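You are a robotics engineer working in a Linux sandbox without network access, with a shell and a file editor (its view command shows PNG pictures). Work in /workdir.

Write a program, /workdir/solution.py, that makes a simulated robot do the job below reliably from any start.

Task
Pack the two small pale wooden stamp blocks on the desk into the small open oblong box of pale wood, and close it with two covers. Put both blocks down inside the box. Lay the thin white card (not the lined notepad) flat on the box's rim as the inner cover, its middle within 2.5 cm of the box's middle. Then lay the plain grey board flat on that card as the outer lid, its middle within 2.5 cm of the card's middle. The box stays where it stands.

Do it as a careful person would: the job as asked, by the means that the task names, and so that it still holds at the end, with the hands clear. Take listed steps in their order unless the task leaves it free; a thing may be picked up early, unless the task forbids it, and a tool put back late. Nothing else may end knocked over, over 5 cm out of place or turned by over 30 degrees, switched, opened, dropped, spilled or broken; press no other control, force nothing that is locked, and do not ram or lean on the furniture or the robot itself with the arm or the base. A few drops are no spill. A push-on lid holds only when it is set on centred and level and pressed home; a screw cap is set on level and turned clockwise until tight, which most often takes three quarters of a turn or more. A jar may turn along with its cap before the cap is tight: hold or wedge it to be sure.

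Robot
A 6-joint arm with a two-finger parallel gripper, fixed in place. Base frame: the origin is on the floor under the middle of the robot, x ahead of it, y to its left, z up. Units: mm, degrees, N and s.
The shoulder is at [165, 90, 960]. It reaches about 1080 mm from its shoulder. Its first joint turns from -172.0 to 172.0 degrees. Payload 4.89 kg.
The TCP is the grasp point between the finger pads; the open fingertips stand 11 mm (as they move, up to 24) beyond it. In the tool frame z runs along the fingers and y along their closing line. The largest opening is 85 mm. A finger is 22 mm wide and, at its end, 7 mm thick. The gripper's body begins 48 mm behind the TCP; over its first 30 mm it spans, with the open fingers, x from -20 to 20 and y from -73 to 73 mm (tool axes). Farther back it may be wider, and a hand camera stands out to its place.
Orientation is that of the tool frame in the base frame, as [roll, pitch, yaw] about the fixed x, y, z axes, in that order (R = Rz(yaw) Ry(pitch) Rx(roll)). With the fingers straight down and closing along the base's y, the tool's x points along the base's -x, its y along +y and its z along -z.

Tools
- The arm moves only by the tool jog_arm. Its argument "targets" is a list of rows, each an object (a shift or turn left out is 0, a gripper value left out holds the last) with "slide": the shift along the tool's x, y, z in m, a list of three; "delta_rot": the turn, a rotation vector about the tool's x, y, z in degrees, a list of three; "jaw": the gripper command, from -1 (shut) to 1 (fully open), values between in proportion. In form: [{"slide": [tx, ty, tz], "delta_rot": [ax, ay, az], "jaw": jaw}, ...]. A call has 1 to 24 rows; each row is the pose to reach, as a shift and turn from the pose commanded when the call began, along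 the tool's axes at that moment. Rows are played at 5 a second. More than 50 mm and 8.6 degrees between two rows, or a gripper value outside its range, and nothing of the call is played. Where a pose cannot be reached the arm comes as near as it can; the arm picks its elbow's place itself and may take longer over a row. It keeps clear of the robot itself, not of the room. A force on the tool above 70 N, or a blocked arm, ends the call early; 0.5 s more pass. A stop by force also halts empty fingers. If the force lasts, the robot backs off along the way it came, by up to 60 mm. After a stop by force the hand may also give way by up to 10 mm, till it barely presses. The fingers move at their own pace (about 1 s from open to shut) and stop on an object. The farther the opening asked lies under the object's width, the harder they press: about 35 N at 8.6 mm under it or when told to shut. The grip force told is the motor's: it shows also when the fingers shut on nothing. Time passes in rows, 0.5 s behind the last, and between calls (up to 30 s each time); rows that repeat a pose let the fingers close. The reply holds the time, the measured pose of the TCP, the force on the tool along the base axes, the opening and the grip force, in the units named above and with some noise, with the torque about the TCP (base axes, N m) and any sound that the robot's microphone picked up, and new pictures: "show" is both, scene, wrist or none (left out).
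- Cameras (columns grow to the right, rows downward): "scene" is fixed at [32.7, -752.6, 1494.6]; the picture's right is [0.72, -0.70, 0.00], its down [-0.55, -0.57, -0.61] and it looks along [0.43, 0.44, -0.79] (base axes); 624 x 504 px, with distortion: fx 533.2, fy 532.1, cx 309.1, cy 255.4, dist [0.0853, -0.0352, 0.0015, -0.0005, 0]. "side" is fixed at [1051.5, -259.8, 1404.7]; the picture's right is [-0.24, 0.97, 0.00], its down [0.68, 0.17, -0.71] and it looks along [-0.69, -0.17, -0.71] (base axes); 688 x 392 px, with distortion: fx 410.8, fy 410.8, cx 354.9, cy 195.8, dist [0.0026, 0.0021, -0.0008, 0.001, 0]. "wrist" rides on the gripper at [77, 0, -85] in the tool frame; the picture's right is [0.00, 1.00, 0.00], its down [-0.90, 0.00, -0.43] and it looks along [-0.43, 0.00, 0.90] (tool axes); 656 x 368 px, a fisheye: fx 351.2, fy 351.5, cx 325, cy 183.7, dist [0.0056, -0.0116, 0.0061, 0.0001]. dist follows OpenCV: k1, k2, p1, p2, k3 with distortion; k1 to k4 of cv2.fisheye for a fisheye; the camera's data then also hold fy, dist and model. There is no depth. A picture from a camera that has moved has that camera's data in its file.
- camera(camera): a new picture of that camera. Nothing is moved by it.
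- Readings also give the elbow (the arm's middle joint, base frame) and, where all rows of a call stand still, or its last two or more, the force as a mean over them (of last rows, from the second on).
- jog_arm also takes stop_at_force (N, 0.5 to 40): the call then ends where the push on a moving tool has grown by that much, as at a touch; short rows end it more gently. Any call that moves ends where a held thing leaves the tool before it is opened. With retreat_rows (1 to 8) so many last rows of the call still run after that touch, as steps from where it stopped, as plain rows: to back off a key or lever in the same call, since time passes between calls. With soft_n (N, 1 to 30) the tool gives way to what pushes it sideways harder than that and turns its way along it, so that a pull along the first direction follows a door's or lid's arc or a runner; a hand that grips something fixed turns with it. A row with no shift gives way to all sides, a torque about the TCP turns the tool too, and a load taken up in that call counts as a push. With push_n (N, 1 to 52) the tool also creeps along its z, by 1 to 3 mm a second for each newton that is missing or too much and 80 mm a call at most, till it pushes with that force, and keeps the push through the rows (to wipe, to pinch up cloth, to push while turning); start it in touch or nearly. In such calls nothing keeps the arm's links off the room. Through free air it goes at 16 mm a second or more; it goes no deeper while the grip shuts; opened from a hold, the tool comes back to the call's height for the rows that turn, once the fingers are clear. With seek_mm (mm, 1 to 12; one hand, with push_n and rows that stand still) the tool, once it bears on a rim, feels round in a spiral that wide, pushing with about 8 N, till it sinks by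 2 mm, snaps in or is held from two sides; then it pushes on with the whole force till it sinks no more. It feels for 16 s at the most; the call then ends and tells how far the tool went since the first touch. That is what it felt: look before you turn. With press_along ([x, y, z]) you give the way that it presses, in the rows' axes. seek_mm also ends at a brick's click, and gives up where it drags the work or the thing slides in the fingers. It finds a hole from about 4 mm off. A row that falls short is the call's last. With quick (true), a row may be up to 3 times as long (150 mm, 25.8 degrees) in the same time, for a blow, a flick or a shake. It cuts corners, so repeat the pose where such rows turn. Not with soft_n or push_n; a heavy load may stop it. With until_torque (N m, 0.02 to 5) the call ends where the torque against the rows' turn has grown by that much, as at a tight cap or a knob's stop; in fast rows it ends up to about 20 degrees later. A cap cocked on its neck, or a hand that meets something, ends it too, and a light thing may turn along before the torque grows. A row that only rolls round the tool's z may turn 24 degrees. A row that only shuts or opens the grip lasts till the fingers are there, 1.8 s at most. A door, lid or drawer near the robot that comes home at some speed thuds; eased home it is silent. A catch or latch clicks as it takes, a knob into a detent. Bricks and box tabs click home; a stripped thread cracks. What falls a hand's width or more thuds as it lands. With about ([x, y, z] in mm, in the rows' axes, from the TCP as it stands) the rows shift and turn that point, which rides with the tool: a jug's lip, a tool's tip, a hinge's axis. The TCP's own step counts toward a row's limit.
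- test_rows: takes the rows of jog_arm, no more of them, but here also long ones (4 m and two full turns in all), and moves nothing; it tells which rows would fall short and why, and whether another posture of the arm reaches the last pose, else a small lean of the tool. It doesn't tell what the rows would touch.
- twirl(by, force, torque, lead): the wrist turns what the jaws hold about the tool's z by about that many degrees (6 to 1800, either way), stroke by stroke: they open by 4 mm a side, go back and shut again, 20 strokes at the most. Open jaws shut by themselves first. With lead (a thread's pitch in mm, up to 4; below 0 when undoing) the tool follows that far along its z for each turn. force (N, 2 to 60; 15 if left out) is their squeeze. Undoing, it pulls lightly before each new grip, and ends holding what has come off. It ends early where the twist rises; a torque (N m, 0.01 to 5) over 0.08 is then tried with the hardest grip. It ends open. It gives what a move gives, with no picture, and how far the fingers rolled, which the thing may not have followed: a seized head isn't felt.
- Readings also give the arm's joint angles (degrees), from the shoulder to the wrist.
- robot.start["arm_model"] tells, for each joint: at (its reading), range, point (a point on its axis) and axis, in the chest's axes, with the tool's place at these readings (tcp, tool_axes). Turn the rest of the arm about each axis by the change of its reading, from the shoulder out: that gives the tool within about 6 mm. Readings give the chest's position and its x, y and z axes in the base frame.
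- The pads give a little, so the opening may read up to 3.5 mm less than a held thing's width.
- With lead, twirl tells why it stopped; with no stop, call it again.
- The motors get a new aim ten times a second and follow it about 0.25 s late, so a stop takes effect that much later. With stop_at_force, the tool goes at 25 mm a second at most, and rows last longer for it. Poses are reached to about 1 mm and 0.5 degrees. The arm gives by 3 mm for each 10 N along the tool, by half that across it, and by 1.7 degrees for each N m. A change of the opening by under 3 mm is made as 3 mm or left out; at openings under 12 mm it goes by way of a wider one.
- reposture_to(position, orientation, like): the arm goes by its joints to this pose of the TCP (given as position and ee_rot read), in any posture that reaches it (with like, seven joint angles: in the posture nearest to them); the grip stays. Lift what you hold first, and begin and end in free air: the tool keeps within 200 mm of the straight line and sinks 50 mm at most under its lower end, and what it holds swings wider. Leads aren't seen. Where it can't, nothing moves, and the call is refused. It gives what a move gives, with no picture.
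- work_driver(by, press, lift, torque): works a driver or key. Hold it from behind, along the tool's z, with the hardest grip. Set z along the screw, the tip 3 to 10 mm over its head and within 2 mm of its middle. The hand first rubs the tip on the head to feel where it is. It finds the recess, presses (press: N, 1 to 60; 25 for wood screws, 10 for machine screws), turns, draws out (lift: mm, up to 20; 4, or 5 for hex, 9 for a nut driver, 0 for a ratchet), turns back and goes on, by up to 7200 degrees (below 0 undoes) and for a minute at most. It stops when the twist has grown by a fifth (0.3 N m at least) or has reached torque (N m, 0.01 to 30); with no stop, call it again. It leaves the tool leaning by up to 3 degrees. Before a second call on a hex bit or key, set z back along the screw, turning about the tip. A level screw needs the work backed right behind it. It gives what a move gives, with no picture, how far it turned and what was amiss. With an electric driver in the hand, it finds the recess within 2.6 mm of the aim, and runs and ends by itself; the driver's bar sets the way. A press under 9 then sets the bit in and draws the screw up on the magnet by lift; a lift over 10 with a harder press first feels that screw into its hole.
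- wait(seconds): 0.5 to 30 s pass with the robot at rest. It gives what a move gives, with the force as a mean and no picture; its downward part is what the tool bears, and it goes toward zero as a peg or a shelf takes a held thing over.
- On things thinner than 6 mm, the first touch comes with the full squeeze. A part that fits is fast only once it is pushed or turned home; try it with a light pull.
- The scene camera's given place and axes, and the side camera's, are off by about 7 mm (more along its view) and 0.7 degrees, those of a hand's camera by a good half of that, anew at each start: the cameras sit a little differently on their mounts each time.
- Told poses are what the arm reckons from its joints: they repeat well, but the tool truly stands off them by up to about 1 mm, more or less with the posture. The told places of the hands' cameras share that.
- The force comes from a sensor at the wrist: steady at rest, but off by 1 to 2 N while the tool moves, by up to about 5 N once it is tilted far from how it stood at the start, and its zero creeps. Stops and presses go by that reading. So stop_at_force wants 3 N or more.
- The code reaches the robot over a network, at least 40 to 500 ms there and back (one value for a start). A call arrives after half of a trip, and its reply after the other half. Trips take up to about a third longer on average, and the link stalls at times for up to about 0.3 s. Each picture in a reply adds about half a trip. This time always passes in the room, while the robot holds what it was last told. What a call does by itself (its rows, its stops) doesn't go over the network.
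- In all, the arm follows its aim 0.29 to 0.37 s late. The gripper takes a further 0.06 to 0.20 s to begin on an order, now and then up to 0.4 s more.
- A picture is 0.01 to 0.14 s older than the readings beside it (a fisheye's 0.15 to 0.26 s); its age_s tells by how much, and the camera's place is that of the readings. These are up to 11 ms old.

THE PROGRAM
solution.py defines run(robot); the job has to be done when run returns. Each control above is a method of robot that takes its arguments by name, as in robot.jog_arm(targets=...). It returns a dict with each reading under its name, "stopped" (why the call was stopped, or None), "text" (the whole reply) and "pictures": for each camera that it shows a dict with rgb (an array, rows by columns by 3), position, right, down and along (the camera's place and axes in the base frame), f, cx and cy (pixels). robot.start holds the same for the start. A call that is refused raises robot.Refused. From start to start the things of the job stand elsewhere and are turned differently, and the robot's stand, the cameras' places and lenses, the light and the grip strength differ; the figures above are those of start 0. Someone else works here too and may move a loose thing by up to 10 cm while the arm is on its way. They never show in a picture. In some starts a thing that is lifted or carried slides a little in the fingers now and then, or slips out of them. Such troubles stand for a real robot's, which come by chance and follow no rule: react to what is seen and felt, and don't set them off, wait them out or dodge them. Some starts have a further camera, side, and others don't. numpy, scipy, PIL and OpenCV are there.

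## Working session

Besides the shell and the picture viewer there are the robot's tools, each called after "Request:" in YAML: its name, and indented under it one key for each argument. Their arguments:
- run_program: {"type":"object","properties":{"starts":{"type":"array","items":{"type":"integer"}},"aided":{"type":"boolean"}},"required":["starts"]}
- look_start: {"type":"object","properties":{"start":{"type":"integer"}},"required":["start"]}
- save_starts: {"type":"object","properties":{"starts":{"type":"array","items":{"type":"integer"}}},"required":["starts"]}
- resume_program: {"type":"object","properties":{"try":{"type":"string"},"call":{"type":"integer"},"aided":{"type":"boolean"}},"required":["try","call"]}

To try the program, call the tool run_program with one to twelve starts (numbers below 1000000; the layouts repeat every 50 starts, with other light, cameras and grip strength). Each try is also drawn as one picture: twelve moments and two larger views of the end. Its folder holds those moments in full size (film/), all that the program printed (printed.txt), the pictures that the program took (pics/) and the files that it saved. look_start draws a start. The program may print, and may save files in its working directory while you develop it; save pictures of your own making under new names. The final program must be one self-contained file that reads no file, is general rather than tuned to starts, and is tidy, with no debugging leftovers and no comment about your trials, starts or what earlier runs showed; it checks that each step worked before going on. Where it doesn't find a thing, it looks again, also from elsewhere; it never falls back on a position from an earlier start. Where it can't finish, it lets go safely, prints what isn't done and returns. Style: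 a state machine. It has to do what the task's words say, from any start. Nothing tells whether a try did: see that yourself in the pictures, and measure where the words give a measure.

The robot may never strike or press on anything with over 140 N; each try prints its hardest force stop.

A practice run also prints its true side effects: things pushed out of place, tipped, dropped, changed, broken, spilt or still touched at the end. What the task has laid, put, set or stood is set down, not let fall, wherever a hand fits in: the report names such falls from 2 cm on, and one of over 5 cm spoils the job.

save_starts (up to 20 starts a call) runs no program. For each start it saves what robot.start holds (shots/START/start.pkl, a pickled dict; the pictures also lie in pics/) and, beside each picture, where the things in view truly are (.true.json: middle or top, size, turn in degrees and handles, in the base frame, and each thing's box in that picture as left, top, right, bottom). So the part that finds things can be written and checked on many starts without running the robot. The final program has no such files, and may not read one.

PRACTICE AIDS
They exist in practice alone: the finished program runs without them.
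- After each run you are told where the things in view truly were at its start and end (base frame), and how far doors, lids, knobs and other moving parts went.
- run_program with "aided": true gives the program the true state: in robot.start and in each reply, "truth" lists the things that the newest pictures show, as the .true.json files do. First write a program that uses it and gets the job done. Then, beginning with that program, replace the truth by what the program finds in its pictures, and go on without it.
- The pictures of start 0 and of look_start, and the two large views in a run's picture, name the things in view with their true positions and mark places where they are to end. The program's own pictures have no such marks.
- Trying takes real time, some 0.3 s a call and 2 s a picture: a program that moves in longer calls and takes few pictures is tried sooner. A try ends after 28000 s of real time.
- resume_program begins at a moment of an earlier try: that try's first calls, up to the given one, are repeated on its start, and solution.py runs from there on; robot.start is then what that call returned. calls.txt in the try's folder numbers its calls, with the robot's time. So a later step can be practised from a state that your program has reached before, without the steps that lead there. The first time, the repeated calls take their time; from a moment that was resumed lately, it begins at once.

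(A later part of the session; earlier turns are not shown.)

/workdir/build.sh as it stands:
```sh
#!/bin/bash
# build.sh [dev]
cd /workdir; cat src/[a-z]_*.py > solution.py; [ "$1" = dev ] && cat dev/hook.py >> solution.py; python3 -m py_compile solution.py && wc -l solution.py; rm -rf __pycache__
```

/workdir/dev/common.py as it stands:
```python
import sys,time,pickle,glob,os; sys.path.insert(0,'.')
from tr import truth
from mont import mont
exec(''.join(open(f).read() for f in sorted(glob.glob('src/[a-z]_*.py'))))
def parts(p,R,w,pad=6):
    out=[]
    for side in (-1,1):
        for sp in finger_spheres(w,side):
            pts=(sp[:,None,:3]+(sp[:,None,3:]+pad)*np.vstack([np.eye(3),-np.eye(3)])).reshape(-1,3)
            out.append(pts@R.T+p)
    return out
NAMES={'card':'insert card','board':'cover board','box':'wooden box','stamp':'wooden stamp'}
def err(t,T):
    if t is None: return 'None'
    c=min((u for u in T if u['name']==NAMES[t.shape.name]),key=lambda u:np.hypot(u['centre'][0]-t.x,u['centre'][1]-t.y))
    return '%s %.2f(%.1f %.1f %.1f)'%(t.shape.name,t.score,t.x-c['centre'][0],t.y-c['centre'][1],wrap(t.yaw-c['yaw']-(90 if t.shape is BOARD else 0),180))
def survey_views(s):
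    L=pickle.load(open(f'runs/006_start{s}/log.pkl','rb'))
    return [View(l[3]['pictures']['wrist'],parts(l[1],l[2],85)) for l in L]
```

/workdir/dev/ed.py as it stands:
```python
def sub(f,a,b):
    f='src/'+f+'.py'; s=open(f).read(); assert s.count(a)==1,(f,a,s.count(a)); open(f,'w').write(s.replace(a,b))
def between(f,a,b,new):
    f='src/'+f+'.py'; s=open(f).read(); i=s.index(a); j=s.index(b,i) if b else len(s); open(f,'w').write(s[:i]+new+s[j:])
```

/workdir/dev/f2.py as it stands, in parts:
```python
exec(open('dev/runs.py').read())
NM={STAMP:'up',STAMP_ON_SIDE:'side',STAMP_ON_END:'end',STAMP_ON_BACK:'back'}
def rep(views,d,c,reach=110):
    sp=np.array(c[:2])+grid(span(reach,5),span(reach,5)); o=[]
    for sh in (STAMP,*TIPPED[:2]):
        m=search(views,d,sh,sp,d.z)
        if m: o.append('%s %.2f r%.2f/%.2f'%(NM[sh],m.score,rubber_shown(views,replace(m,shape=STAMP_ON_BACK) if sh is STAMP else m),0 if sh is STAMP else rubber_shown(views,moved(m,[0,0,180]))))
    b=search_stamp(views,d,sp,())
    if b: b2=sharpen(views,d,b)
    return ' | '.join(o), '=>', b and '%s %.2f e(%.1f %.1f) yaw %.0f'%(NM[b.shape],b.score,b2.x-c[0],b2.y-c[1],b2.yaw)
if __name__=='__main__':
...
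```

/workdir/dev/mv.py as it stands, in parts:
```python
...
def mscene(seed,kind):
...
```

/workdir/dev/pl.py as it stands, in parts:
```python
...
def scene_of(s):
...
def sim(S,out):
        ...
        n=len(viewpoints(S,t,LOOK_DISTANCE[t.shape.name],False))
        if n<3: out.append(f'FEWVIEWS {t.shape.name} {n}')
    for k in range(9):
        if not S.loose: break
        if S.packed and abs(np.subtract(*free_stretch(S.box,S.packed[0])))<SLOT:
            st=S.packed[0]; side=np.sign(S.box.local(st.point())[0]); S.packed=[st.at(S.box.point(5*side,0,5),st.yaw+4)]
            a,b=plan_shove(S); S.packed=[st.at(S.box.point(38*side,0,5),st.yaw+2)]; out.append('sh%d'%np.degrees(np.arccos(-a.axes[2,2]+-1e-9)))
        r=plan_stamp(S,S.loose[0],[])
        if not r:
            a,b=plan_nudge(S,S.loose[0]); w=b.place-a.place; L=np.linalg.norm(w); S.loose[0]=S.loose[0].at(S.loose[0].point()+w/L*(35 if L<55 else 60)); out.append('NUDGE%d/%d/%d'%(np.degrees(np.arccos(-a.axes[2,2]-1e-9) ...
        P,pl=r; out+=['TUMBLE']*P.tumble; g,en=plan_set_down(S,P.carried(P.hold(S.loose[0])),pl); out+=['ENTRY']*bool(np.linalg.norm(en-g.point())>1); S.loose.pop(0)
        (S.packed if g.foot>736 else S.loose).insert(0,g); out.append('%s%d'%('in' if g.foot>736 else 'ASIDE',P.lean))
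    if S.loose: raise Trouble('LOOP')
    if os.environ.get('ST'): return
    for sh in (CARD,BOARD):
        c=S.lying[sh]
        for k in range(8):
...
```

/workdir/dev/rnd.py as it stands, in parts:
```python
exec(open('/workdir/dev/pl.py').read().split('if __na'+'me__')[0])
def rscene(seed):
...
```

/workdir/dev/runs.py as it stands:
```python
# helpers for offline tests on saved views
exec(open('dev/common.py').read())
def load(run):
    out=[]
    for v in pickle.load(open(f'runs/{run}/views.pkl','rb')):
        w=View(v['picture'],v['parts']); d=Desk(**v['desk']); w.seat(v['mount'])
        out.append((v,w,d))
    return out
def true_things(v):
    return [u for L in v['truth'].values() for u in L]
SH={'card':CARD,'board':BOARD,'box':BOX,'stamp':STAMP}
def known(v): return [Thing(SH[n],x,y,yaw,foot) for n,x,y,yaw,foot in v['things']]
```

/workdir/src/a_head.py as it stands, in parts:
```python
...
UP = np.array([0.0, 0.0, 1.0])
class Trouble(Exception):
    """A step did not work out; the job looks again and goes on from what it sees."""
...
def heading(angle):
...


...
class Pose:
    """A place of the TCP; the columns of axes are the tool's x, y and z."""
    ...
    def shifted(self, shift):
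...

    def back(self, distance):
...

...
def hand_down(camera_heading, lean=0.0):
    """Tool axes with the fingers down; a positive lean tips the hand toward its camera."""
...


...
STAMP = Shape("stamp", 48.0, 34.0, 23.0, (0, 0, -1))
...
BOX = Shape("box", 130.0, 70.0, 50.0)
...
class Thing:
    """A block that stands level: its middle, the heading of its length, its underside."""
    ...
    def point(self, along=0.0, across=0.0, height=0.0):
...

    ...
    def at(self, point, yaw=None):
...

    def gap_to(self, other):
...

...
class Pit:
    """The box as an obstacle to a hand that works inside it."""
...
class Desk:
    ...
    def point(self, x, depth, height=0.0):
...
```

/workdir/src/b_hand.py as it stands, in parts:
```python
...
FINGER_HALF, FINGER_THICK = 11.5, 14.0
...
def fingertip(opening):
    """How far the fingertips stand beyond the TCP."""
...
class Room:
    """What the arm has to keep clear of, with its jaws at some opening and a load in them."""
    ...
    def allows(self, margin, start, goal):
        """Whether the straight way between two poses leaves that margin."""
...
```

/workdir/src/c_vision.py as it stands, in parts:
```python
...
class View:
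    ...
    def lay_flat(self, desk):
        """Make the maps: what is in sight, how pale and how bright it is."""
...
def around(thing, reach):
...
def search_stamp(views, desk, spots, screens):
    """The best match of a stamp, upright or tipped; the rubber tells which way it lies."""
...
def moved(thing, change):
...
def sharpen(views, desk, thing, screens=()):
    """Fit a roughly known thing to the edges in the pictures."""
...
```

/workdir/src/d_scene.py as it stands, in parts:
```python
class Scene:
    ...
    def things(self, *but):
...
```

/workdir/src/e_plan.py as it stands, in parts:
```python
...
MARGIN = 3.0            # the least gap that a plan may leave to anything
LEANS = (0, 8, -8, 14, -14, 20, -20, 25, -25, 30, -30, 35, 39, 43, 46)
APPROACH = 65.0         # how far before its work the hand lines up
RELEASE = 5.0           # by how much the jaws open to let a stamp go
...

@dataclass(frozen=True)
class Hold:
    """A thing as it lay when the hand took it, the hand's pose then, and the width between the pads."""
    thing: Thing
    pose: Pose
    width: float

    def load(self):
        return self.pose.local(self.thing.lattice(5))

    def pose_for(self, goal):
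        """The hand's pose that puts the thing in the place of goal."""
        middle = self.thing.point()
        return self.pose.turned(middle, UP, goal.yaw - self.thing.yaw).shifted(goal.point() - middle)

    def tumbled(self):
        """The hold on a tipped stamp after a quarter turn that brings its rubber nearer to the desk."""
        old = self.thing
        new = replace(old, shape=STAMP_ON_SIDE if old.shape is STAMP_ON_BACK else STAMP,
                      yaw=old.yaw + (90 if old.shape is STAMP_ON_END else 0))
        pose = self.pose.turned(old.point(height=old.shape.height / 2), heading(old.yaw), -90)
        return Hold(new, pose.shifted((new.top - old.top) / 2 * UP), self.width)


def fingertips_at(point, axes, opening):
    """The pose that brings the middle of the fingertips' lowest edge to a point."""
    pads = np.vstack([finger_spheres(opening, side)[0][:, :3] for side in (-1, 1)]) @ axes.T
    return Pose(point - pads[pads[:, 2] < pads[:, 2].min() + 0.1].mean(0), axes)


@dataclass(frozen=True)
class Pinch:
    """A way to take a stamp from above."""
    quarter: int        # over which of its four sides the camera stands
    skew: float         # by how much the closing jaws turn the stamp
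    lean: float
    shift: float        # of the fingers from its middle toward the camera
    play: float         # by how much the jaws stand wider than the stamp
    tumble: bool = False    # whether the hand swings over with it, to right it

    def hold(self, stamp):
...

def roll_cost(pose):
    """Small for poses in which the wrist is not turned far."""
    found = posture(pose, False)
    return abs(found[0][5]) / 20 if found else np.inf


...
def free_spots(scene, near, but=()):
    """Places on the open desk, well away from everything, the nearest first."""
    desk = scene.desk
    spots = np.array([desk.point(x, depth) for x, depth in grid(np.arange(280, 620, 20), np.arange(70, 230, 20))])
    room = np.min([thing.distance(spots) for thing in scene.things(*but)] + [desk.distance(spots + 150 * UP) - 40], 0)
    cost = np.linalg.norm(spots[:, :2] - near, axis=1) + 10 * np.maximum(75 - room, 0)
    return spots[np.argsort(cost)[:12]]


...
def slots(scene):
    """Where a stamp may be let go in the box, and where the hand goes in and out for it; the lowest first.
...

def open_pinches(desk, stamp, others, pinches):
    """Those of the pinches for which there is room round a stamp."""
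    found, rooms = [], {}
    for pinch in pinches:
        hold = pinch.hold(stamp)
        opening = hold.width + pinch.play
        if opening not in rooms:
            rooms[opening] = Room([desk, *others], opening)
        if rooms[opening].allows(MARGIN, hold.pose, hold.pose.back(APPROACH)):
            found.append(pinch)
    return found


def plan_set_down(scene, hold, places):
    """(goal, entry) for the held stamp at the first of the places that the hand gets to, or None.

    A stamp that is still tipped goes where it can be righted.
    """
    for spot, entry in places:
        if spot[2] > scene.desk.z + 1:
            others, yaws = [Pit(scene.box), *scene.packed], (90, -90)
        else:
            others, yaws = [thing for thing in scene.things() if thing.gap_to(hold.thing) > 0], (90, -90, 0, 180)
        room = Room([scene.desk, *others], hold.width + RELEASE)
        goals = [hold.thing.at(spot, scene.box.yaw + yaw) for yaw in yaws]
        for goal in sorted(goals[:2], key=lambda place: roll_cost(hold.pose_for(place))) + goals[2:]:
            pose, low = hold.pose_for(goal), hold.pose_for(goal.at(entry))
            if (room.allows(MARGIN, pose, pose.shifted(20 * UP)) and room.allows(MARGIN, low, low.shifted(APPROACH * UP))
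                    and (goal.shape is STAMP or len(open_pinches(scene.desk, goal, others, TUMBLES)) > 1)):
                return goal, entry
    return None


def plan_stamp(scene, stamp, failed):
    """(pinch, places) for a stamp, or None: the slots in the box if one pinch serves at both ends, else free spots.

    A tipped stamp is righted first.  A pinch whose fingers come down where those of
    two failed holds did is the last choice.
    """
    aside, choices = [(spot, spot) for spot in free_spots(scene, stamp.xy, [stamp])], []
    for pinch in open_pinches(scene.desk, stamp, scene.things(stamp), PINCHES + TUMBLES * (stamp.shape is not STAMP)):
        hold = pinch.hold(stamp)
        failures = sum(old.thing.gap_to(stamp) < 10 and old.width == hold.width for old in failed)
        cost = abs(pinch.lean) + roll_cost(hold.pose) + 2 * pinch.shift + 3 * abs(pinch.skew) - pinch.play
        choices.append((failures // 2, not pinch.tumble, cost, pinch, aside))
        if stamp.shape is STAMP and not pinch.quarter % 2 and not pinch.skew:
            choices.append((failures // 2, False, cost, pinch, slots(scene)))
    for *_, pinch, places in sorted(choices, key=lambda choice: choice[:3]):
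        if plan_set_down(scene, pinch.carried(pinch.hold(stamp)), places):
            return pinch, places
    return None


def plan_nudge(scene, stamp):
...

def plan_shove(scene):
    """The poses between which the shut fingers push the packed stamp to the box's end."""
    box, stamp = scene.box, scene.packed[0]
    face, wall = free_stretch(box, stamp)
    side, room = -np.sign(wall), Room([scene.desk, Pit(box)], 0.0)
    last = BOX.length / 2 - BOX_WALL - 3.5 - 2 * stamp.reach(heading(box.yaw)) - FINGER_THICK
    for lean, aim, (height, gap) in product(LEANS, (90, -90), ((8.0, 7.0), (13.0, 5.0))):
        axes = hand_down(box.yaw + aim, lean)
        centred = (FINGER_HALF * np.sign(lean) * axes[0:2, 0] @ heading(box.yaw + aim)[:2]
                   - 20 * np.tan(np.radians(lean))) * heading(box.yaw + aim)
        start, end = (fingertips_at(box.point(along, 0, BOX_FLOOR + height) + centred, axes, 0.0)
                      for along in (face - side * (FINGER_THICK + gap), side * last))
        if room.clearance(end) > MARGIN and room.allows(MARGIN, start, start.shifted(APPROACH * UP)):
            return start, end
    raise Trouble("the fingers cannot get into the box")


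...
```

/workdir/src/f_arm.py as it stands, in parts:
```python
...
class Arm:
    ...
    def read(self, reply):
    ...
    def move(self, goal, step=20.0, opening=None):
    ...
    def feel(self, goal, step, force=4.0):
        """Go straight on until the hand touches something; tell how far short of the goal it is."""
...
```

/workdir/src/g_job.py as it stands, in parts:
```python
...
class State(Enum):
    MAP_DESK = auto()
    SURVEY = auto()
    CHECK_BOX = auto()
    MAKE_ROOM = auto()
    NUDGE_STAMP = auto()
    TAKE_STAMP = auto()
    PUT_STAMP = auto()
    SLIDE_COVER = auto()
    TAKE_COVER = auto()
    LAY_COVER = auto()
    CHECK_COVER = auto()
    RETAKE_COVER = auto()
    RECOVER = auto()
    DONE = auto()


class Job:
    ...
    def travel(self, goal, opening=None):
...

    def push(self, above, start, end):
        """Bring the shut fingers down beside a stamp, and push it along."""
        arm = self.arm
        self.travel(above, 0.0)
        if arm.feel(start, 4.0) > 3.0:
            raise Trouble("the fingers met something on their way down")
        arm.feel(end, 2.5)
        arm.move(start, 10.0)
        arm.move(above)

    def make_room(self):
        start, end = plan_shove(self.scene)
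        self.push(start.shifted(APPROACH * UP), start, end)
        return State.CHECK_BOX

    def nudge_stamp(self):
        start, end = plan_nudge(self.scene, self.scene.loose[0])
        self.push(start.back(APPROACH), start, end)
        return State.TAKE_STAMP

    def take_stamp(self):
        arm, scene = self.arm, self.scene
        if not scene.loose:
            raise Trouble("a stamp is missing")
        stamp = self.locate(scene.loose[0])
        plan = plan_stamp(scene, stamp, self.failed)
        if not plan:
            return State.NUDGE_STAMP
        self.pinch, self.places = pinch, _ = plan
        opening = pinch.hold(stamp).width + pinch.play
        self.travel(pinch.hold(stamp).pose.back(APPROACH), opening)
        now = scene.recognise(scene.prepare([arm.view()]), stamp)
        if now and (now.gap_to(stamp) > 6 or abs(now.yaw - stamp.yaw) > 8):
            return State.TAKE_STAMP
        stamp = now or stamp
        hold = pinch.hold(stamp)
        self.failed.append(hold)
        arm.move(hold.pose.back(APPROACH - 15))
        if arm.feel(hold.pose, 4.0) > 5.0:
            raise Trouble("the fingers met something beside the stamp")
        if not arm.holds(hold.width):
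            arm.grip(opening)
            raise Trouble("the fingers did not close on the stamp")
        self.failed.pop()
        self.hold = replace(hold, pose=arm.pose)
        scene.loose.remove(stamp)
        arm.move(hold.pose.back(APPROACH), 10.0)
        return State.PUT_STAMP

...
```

```bash
cd /workdir; cat > /tmp/e1.py <<'E'
exec(open('dev/ed.py').read())
between('e_plan','@dataclass(frozen=True)\nclass Pinch','def roll_cost','''@dataclass(frozen=True)
class Pinch:
    """A way to take a stamp from above."""
    quarter: int            # over which of its four sides the camera stands
    lean: float
    shift: float = 0.0      # of the fingers from its middle toward that side, as a share of the way
    skew: float = 0.0       # by how much the closing jaws turn the stamp
    play: float = 16.0      # by how much the jaws stand wider than needed
    tumble: bool = False    # whether the hand swings over with the stamp, to right it

    def sizes(self, stamp):
        """The stamp's extent toward the camera and between the jaws."""
        return (stamp.shape.length, stamp.shape.width)[::-1 if self.quarter % 2 else 1]

    def opening(self, stamp):
        skew = np.radians(abs(self.skew))
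        return (self.sizes(stamp)[1] + 2 * FINGER_HALF * np.sin(skew)) / np.cos(skew) + self.play

    def hold(self, stamp):
        (length, width), aim = self.sizes(stamp), stamp.yaw + 90 * self.quarter
        axes = hand_down(aim + self.skew, self.lean)
        if self.tumble:
            tips = stamp.point(height=stamp.shape.height / 2) - 1.5 * axes[:, 2]
        else:
            height = 8.0 + FINGER_HALF * abs(axes[2, 0])
            beyond = (STAMP.height - height) * np.tan(np.radians(self.lean))
            tips = stamp.point(height=height) + (self.shift * length / 2 - beyond) * heading(aim)
        return Hold(moved(stamp, [0, 0, self.skew]), Pose(tips - fingertip(width) * axes[:, 2], axes), width)

    def has_room(self, stamp, obstacles):
        pose = self.hold(stamp).pose
        return Room(obstacles, self.opening(stamp)).allows(MARGIN, pose, pose.back(APPROACH))

    def carried(self, hold):
        return hold.tumbled() if self.tumble else hold


PINCHES = [Pinch(quarter, lean, shift, skew, play) for quarter, lean, shift, (skew, play)
           in product(range(4), LEANS, (0.0, 0.6, 0.85), ((0, 16), (0, 9), (13, 8), (-13, 8), (27, 8), (-27, 8)))
           if (shift < 0.8 or lean > 30) and (abs(skew) < 20 or quarter % 2 == 0)]
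TUMBLES = [Pinch(quarter, lean, tumble=True) for quarter, lean in ((3, 45), (1, -45), (3, 36), (1, -54))]


''')
sub('e_plan','35, 39, 43, 46)','35, 39, 43, 46, 49, 52)')
between('e_plan','def open_pinches','def plan_shove','''def plan_set_down(scene, hold, places):
    """(goal, entry) for the held stamp at the first of the places that the hand gets to, or None.

    A stamp that is still tipped goes where it can be righted.
    """
    for spot, entry in places:
        if spot[2] > scene.desk.z + 1:
            others, yaws = [Pit(scene.box), *scene.packed], (90, -90)
        else:
            others, yaws = [thing for thing in scene.things() if thing.gap_to(hold.thing) > 0], (90, -90, 0, 180)
        room = Room([scene.desk, *others], hold.width + RELEASE)
        goals = [hold.thing.at(spot, scene.box.yaw + yaw) for yaw in yaws]
        for goal in sorted(goals[:2], key=lambda place: roll_cost(hold.pose_for(place))) + goals[2:]:
            pose, low = hold.pose_for(goal), hold.pose_for(goal.at(entry))
            if (room.allows(MARGIN, pose, pose.shifted(20 * UP)) and room.allows(MARGIN, low, low.shifted(APPROACH * UP))
                    and (goal.shape is STAMP or sum(pinch.has_room(goal, room.obstacles) for pinch in TUMBLES) > 1)):
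                return goal, entry
    return None


def plan_stamp(scene, stamp, failed):
    """(pinch, places) for a stamp: the slots in the box if one pinch serves at both ends, else free spots.

    A tipped stamp is righted first.  A pinch whose fingers come down where those of
    two failed holds did is the last choice.
    """
    inside, aside, choices = slots(scene), [(spot, spot) for spot in free_spots(scene, stamp.xy, [stamp])], []
    for pinch in PINCHES if stamp.shape is STAMP else PINCHES + TUMBLES:
        hold = pinch.hold(stamp)
        failures = sum(old.thing.gap_to(stamp) < 10 and old.width == hold.width for old in failed) // 2
        cost = abs(pinch.lean) + roll_cost(hold.pose) + 45 * pinch.shift + 3 * abs(pinch.skew) - pinch.play
        choices.append((failures, not pinch.tumble, cost, pinch, aside))
        if stamp.shape is STAMP and hold.width == STAMP.width and not pinch.skew:
            choices.append((failures, False, cost, pinch, inside))
    for *_, pinch, places in sorted(choices, key=lambda choice: choice[:3]):
        if (pinch.has_room(stamp, [scene.desk, *scene.things(stamp)])
                and plan_set_down(scene, pinch.carried(pinch.hold(stamp)), places)):
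            return pinch, places
    raise Trouble("the hand cannot get at a stamp")


''')
sub('e_plan','np.argsort(cost)[:12]','np.argsort(cost)[:40]')
sub('g_job','    NUDGE_STAMP = auto()\n','')
between('g_job','    def push(self','    def take_stamp','''    def make_room(self):
        arm = self.arm
        start, end = plan_shove(self.scene)
        self.travel(start.shifted(APPROACH * UP), 0.0)
        if arm.feel(start, 4.0) > 3.0:
            raise Trouble("the fingers met something on their way into the box")
        arm.feel(end, 2.5)
        arm.move(start, 10.0)
        arm.move(start.shifted(APPROACH * UP))
        return State.CHECK_BOX

''')
between('g_job','        plan = plan_stamp','        self.travel(pinch.hold','''        pinch, places = plan_stamp(scene, stamp, self.failed)
        opening = pinch.opening(stamp)
''')
sub('g_job','''        self.hold = replace(hold, pose=arm.pose)
''','''        self.hold, self.pinch, self.places = replace(hold, pose=arm.pose), pinch, places
''')
s=open('dev/pl.py').read(); i=s.index("        if not r:"); j=s.index("        P,pl=r;"); open('dev/pl.py','w').write(s[:i]+s[j:])
E
python3 /tmp/e1.py; cat > /tmp/t.py <<'E'
exec(open('/workdir/dev/mv.py').read().split('if __name__')[0])
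exec(open('/workdir/dev/rnd.py').read().split('if __name__')[0])
C=[]
S=scene_of(15); S.loose=[Thing(STAMP,627,-599,3,735.)]; C.append((S,S.loose[0]))
for k in (143,358,398): S,n=mscene(k,'stamp'); C.append((S,n))
for l in open('v/r0.txt'):
    if 'cannot get at' in l:
        S=rscene(int(l.split()[0])); C.append((S,min(S.loose,key=lambda t:np.linalg.norm(t.xy-S.desk.shade))))
for S,t in C:
    t0=time.time()
    try: print(plan_stamp(S,t,[])[0],'%.0fs'%(time.time()-t0))
    except Trouble as e: print(e,'%.0fs'%(time.time()-t0))
E
(python3 /tmp/t.py; ST=1 python3 dev/pl.py 'range(40)' | paste - - - - ) > v/m0.txt 2>&1 & ST=1 TIP=1 python3 dev/mv.py stamp 'range(30,90)' > v/m1.txt 2>&1; wait; cat v/m0.txt; grep -c . v/m1.txt; grep -h FAIL v/m1.txt
```

```text
Pinch(quarter=2, lean=49, shift=0.85, skew=-13, play=8, tumble=False) 0s
Pinch(quarter=1, lean=49, shift=0.6, skew=-13, play=8, tumble=False) 0s
the hand cannot get at a stamp 1s
Pinch(quarter=1, lean=49, shift=0.6, skew=0, play=16, tumble=False) 0s
the hand cannot get at a stamp 1s
Pinch(quarter=1, lean=49, shift=0.6, skew=0, play=16, tumble=False) 0s
the hand cannot get at a stamp 1s
the hand cannot get at a stamp 1s
Pinch(quarter=0, lean=49, shift=0.6, skew=0, play=16, tumble=False) 0s
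0 in0 sh0 in0 1s	1 in0 sh0 in0 1s	2 in20 sh20 in20 1s	3 ASIDE35 in8 sh8 in8 1s
4 in20 sh20 in14 1s	5 in0 sh0 in0 1s	6 in-14 sh25 in20 1s	7 in20 sh20 in20 1s
8 ASIDE14 in20 sh20 in14 1s	9 ENTRY in-14 sh8 in-14 1s	10 in0 sh0 in0 1s	11 in20 sh14 in8 1s
12 in14 sh8 in8 1s	13 in25 sh8 in-8 1s	14 in8 sh8 in8 1s	15 ASIDE39 in14 sh14 in0 1s
16 in14 sh14 in14 1s	17 in14 sh14 in14 1s	18 in20 sh8 in0 1s	19 in8 sh8 in0 1s
20 in25 sh14 in14 1s	21 ENTRY in14 sh14 in-14 1s	22 ASIDE14 ENTRY in-25 sh20 in-25 2s	23 in14 sh14 in14 1s
24 in14 sh14 in8 1s	25 in30 sh20 in14 1s	26 in8 sh8 in8 1s	27 in30 sh8 in0 1s
28 in8 sh8 in0 1s	29 in-8 sh14 ASIDE30 in-8 1s	30 in0 sh0 in0 1s	31 ASIDE43 in8 sh8 in0 1s
32 in14 sh0 in0 1s	33 in8 sh8 in8 1s	34 in0 sh8 in-8 1s	35 in0 sh0 in0 1s
36 ASIDE39 in0 sh0 in0 1s	37 in30 sh14 ASIDE49 in-8 1s	38 in8 sh8 ASIDE35 in8 1s	39 in8 sh8 in8 1s
60
```

```bash
cd /workdir; sed -i 's/(STAMP,\*TIPPED\[:2\])/(STAMP,STAMP_ON_SIDE,STAMP_ON_END)/' dev/f2.py; cat > dev/f3.py <<'E'
exec(open('dev/f2.py').read().split('if __name__')[0])
for run in sys.argv[1:]:
    L=load(run); out=[]; prev=None
    for v,w,d in L:
        if v['state']=='take_stamp' and v['opening']>80 and d.shade is not None:
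            w.lay_flat(d); K=known(v); loose=[t for t in K if t.shape is STAMP and t.foot<d.z+1]
            if not loose: continue
            t=loose[0]; scr=[o for o in K if o is not t and (o.shape is BOX or o in loose)]
            b=search_stamp([w],d,around(t,110),scr)
            if b is None: out.append('None'); continue
            b=sharpen([w],d,b,scr); u=min(v['truth']['wooden stamp'],key=lambda u:np.hypot(u['centre'][0]-b.x,u['centre'][1]-b.y))
            out.append('%s %.2f(%.1f %.1f)'%(NM[b.shape],b.score,b.x-u['centre'][0],b.y-u['centre'][1]))
    print(run,*out[:6],flush=True)
E
python3 dev/f3.py $(cd runs; ls -d 009_*) > v/m0.txt & python3 dev/f3.py $(cd runs; ls -d 008_*) > v/m1.txt; wait; cat v/m0.txt v/m1.txt; ./build.sh dev
```

```text
009_start13 up 1.00(-0.9 1.4) up 1.00(-0.6 0.5)
009_start15 up 0.99(-0.7 1.0) up 0.98(-0.9 0.3) up 0.91(1.4 1.2) up 0.92(-0.0 -1.3) up 0.91(-0.6 -0.4) up 0.91(-0.2 -1.1)
009_start18 up 0.98(-0.6 1.5) up 0.98(-0.3 1.5)
009_start2 up 1.00(-1.9 1.6) up 1.00(-1.9 1.4) up 1.00(-2.0 1.6)
009_start21 up 0.99(0.5 0.6) up 1.00(-0.1 0.3) up 1.00(1.0 0.5)
009_start22 up 0.97(-1.1 1.3) up 0.98(0.4 0.9) up 0.99(0.1 1.0)
009_start26 up 0.99(1.1 0.1) up 0.89(1.2 1.0)
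009_start39 up 1.00(-0.9 -0.3) up 0.99(-0.2 -0.5)
009_start6 up 0.99(2.3 1.3) up 1.00(0.5 0.8) up 0.80(-216.4 -397.7) up 0.80(-170.5 -384.1) up 0.80(-228.1 -394.8) up 0.80(-194.1 -384.4)
009_start9 up 1.00(0.7 1.3) up 0.98(0.4 1.7)
008_start1 up 1.00(0.7 -1.1) up 0.99(0.6 -0.7)
008_start2 up 1.00(-1.8 1.4)
008_start3 up 1.00(0.0 -0.1) up 1.00(-0.2 -0.4) up 1.00(-0.1 0.0) up 1.00(1.0 0.2)
008_start4 up 1.00(-0.4 0.3)
008_start5 up 1.00(0.7 -0.5) up 1.00(1.6 -0.1) up 0.94(0.5 -0.6)
008_start6 up 0.99(2.3 1.4) up 0.99(-0.0 1.7)
008_start7 up 1.00(0.9 1.2)
008_start8 up 1.00(-1.3 1.5)
1753 solution.py
```

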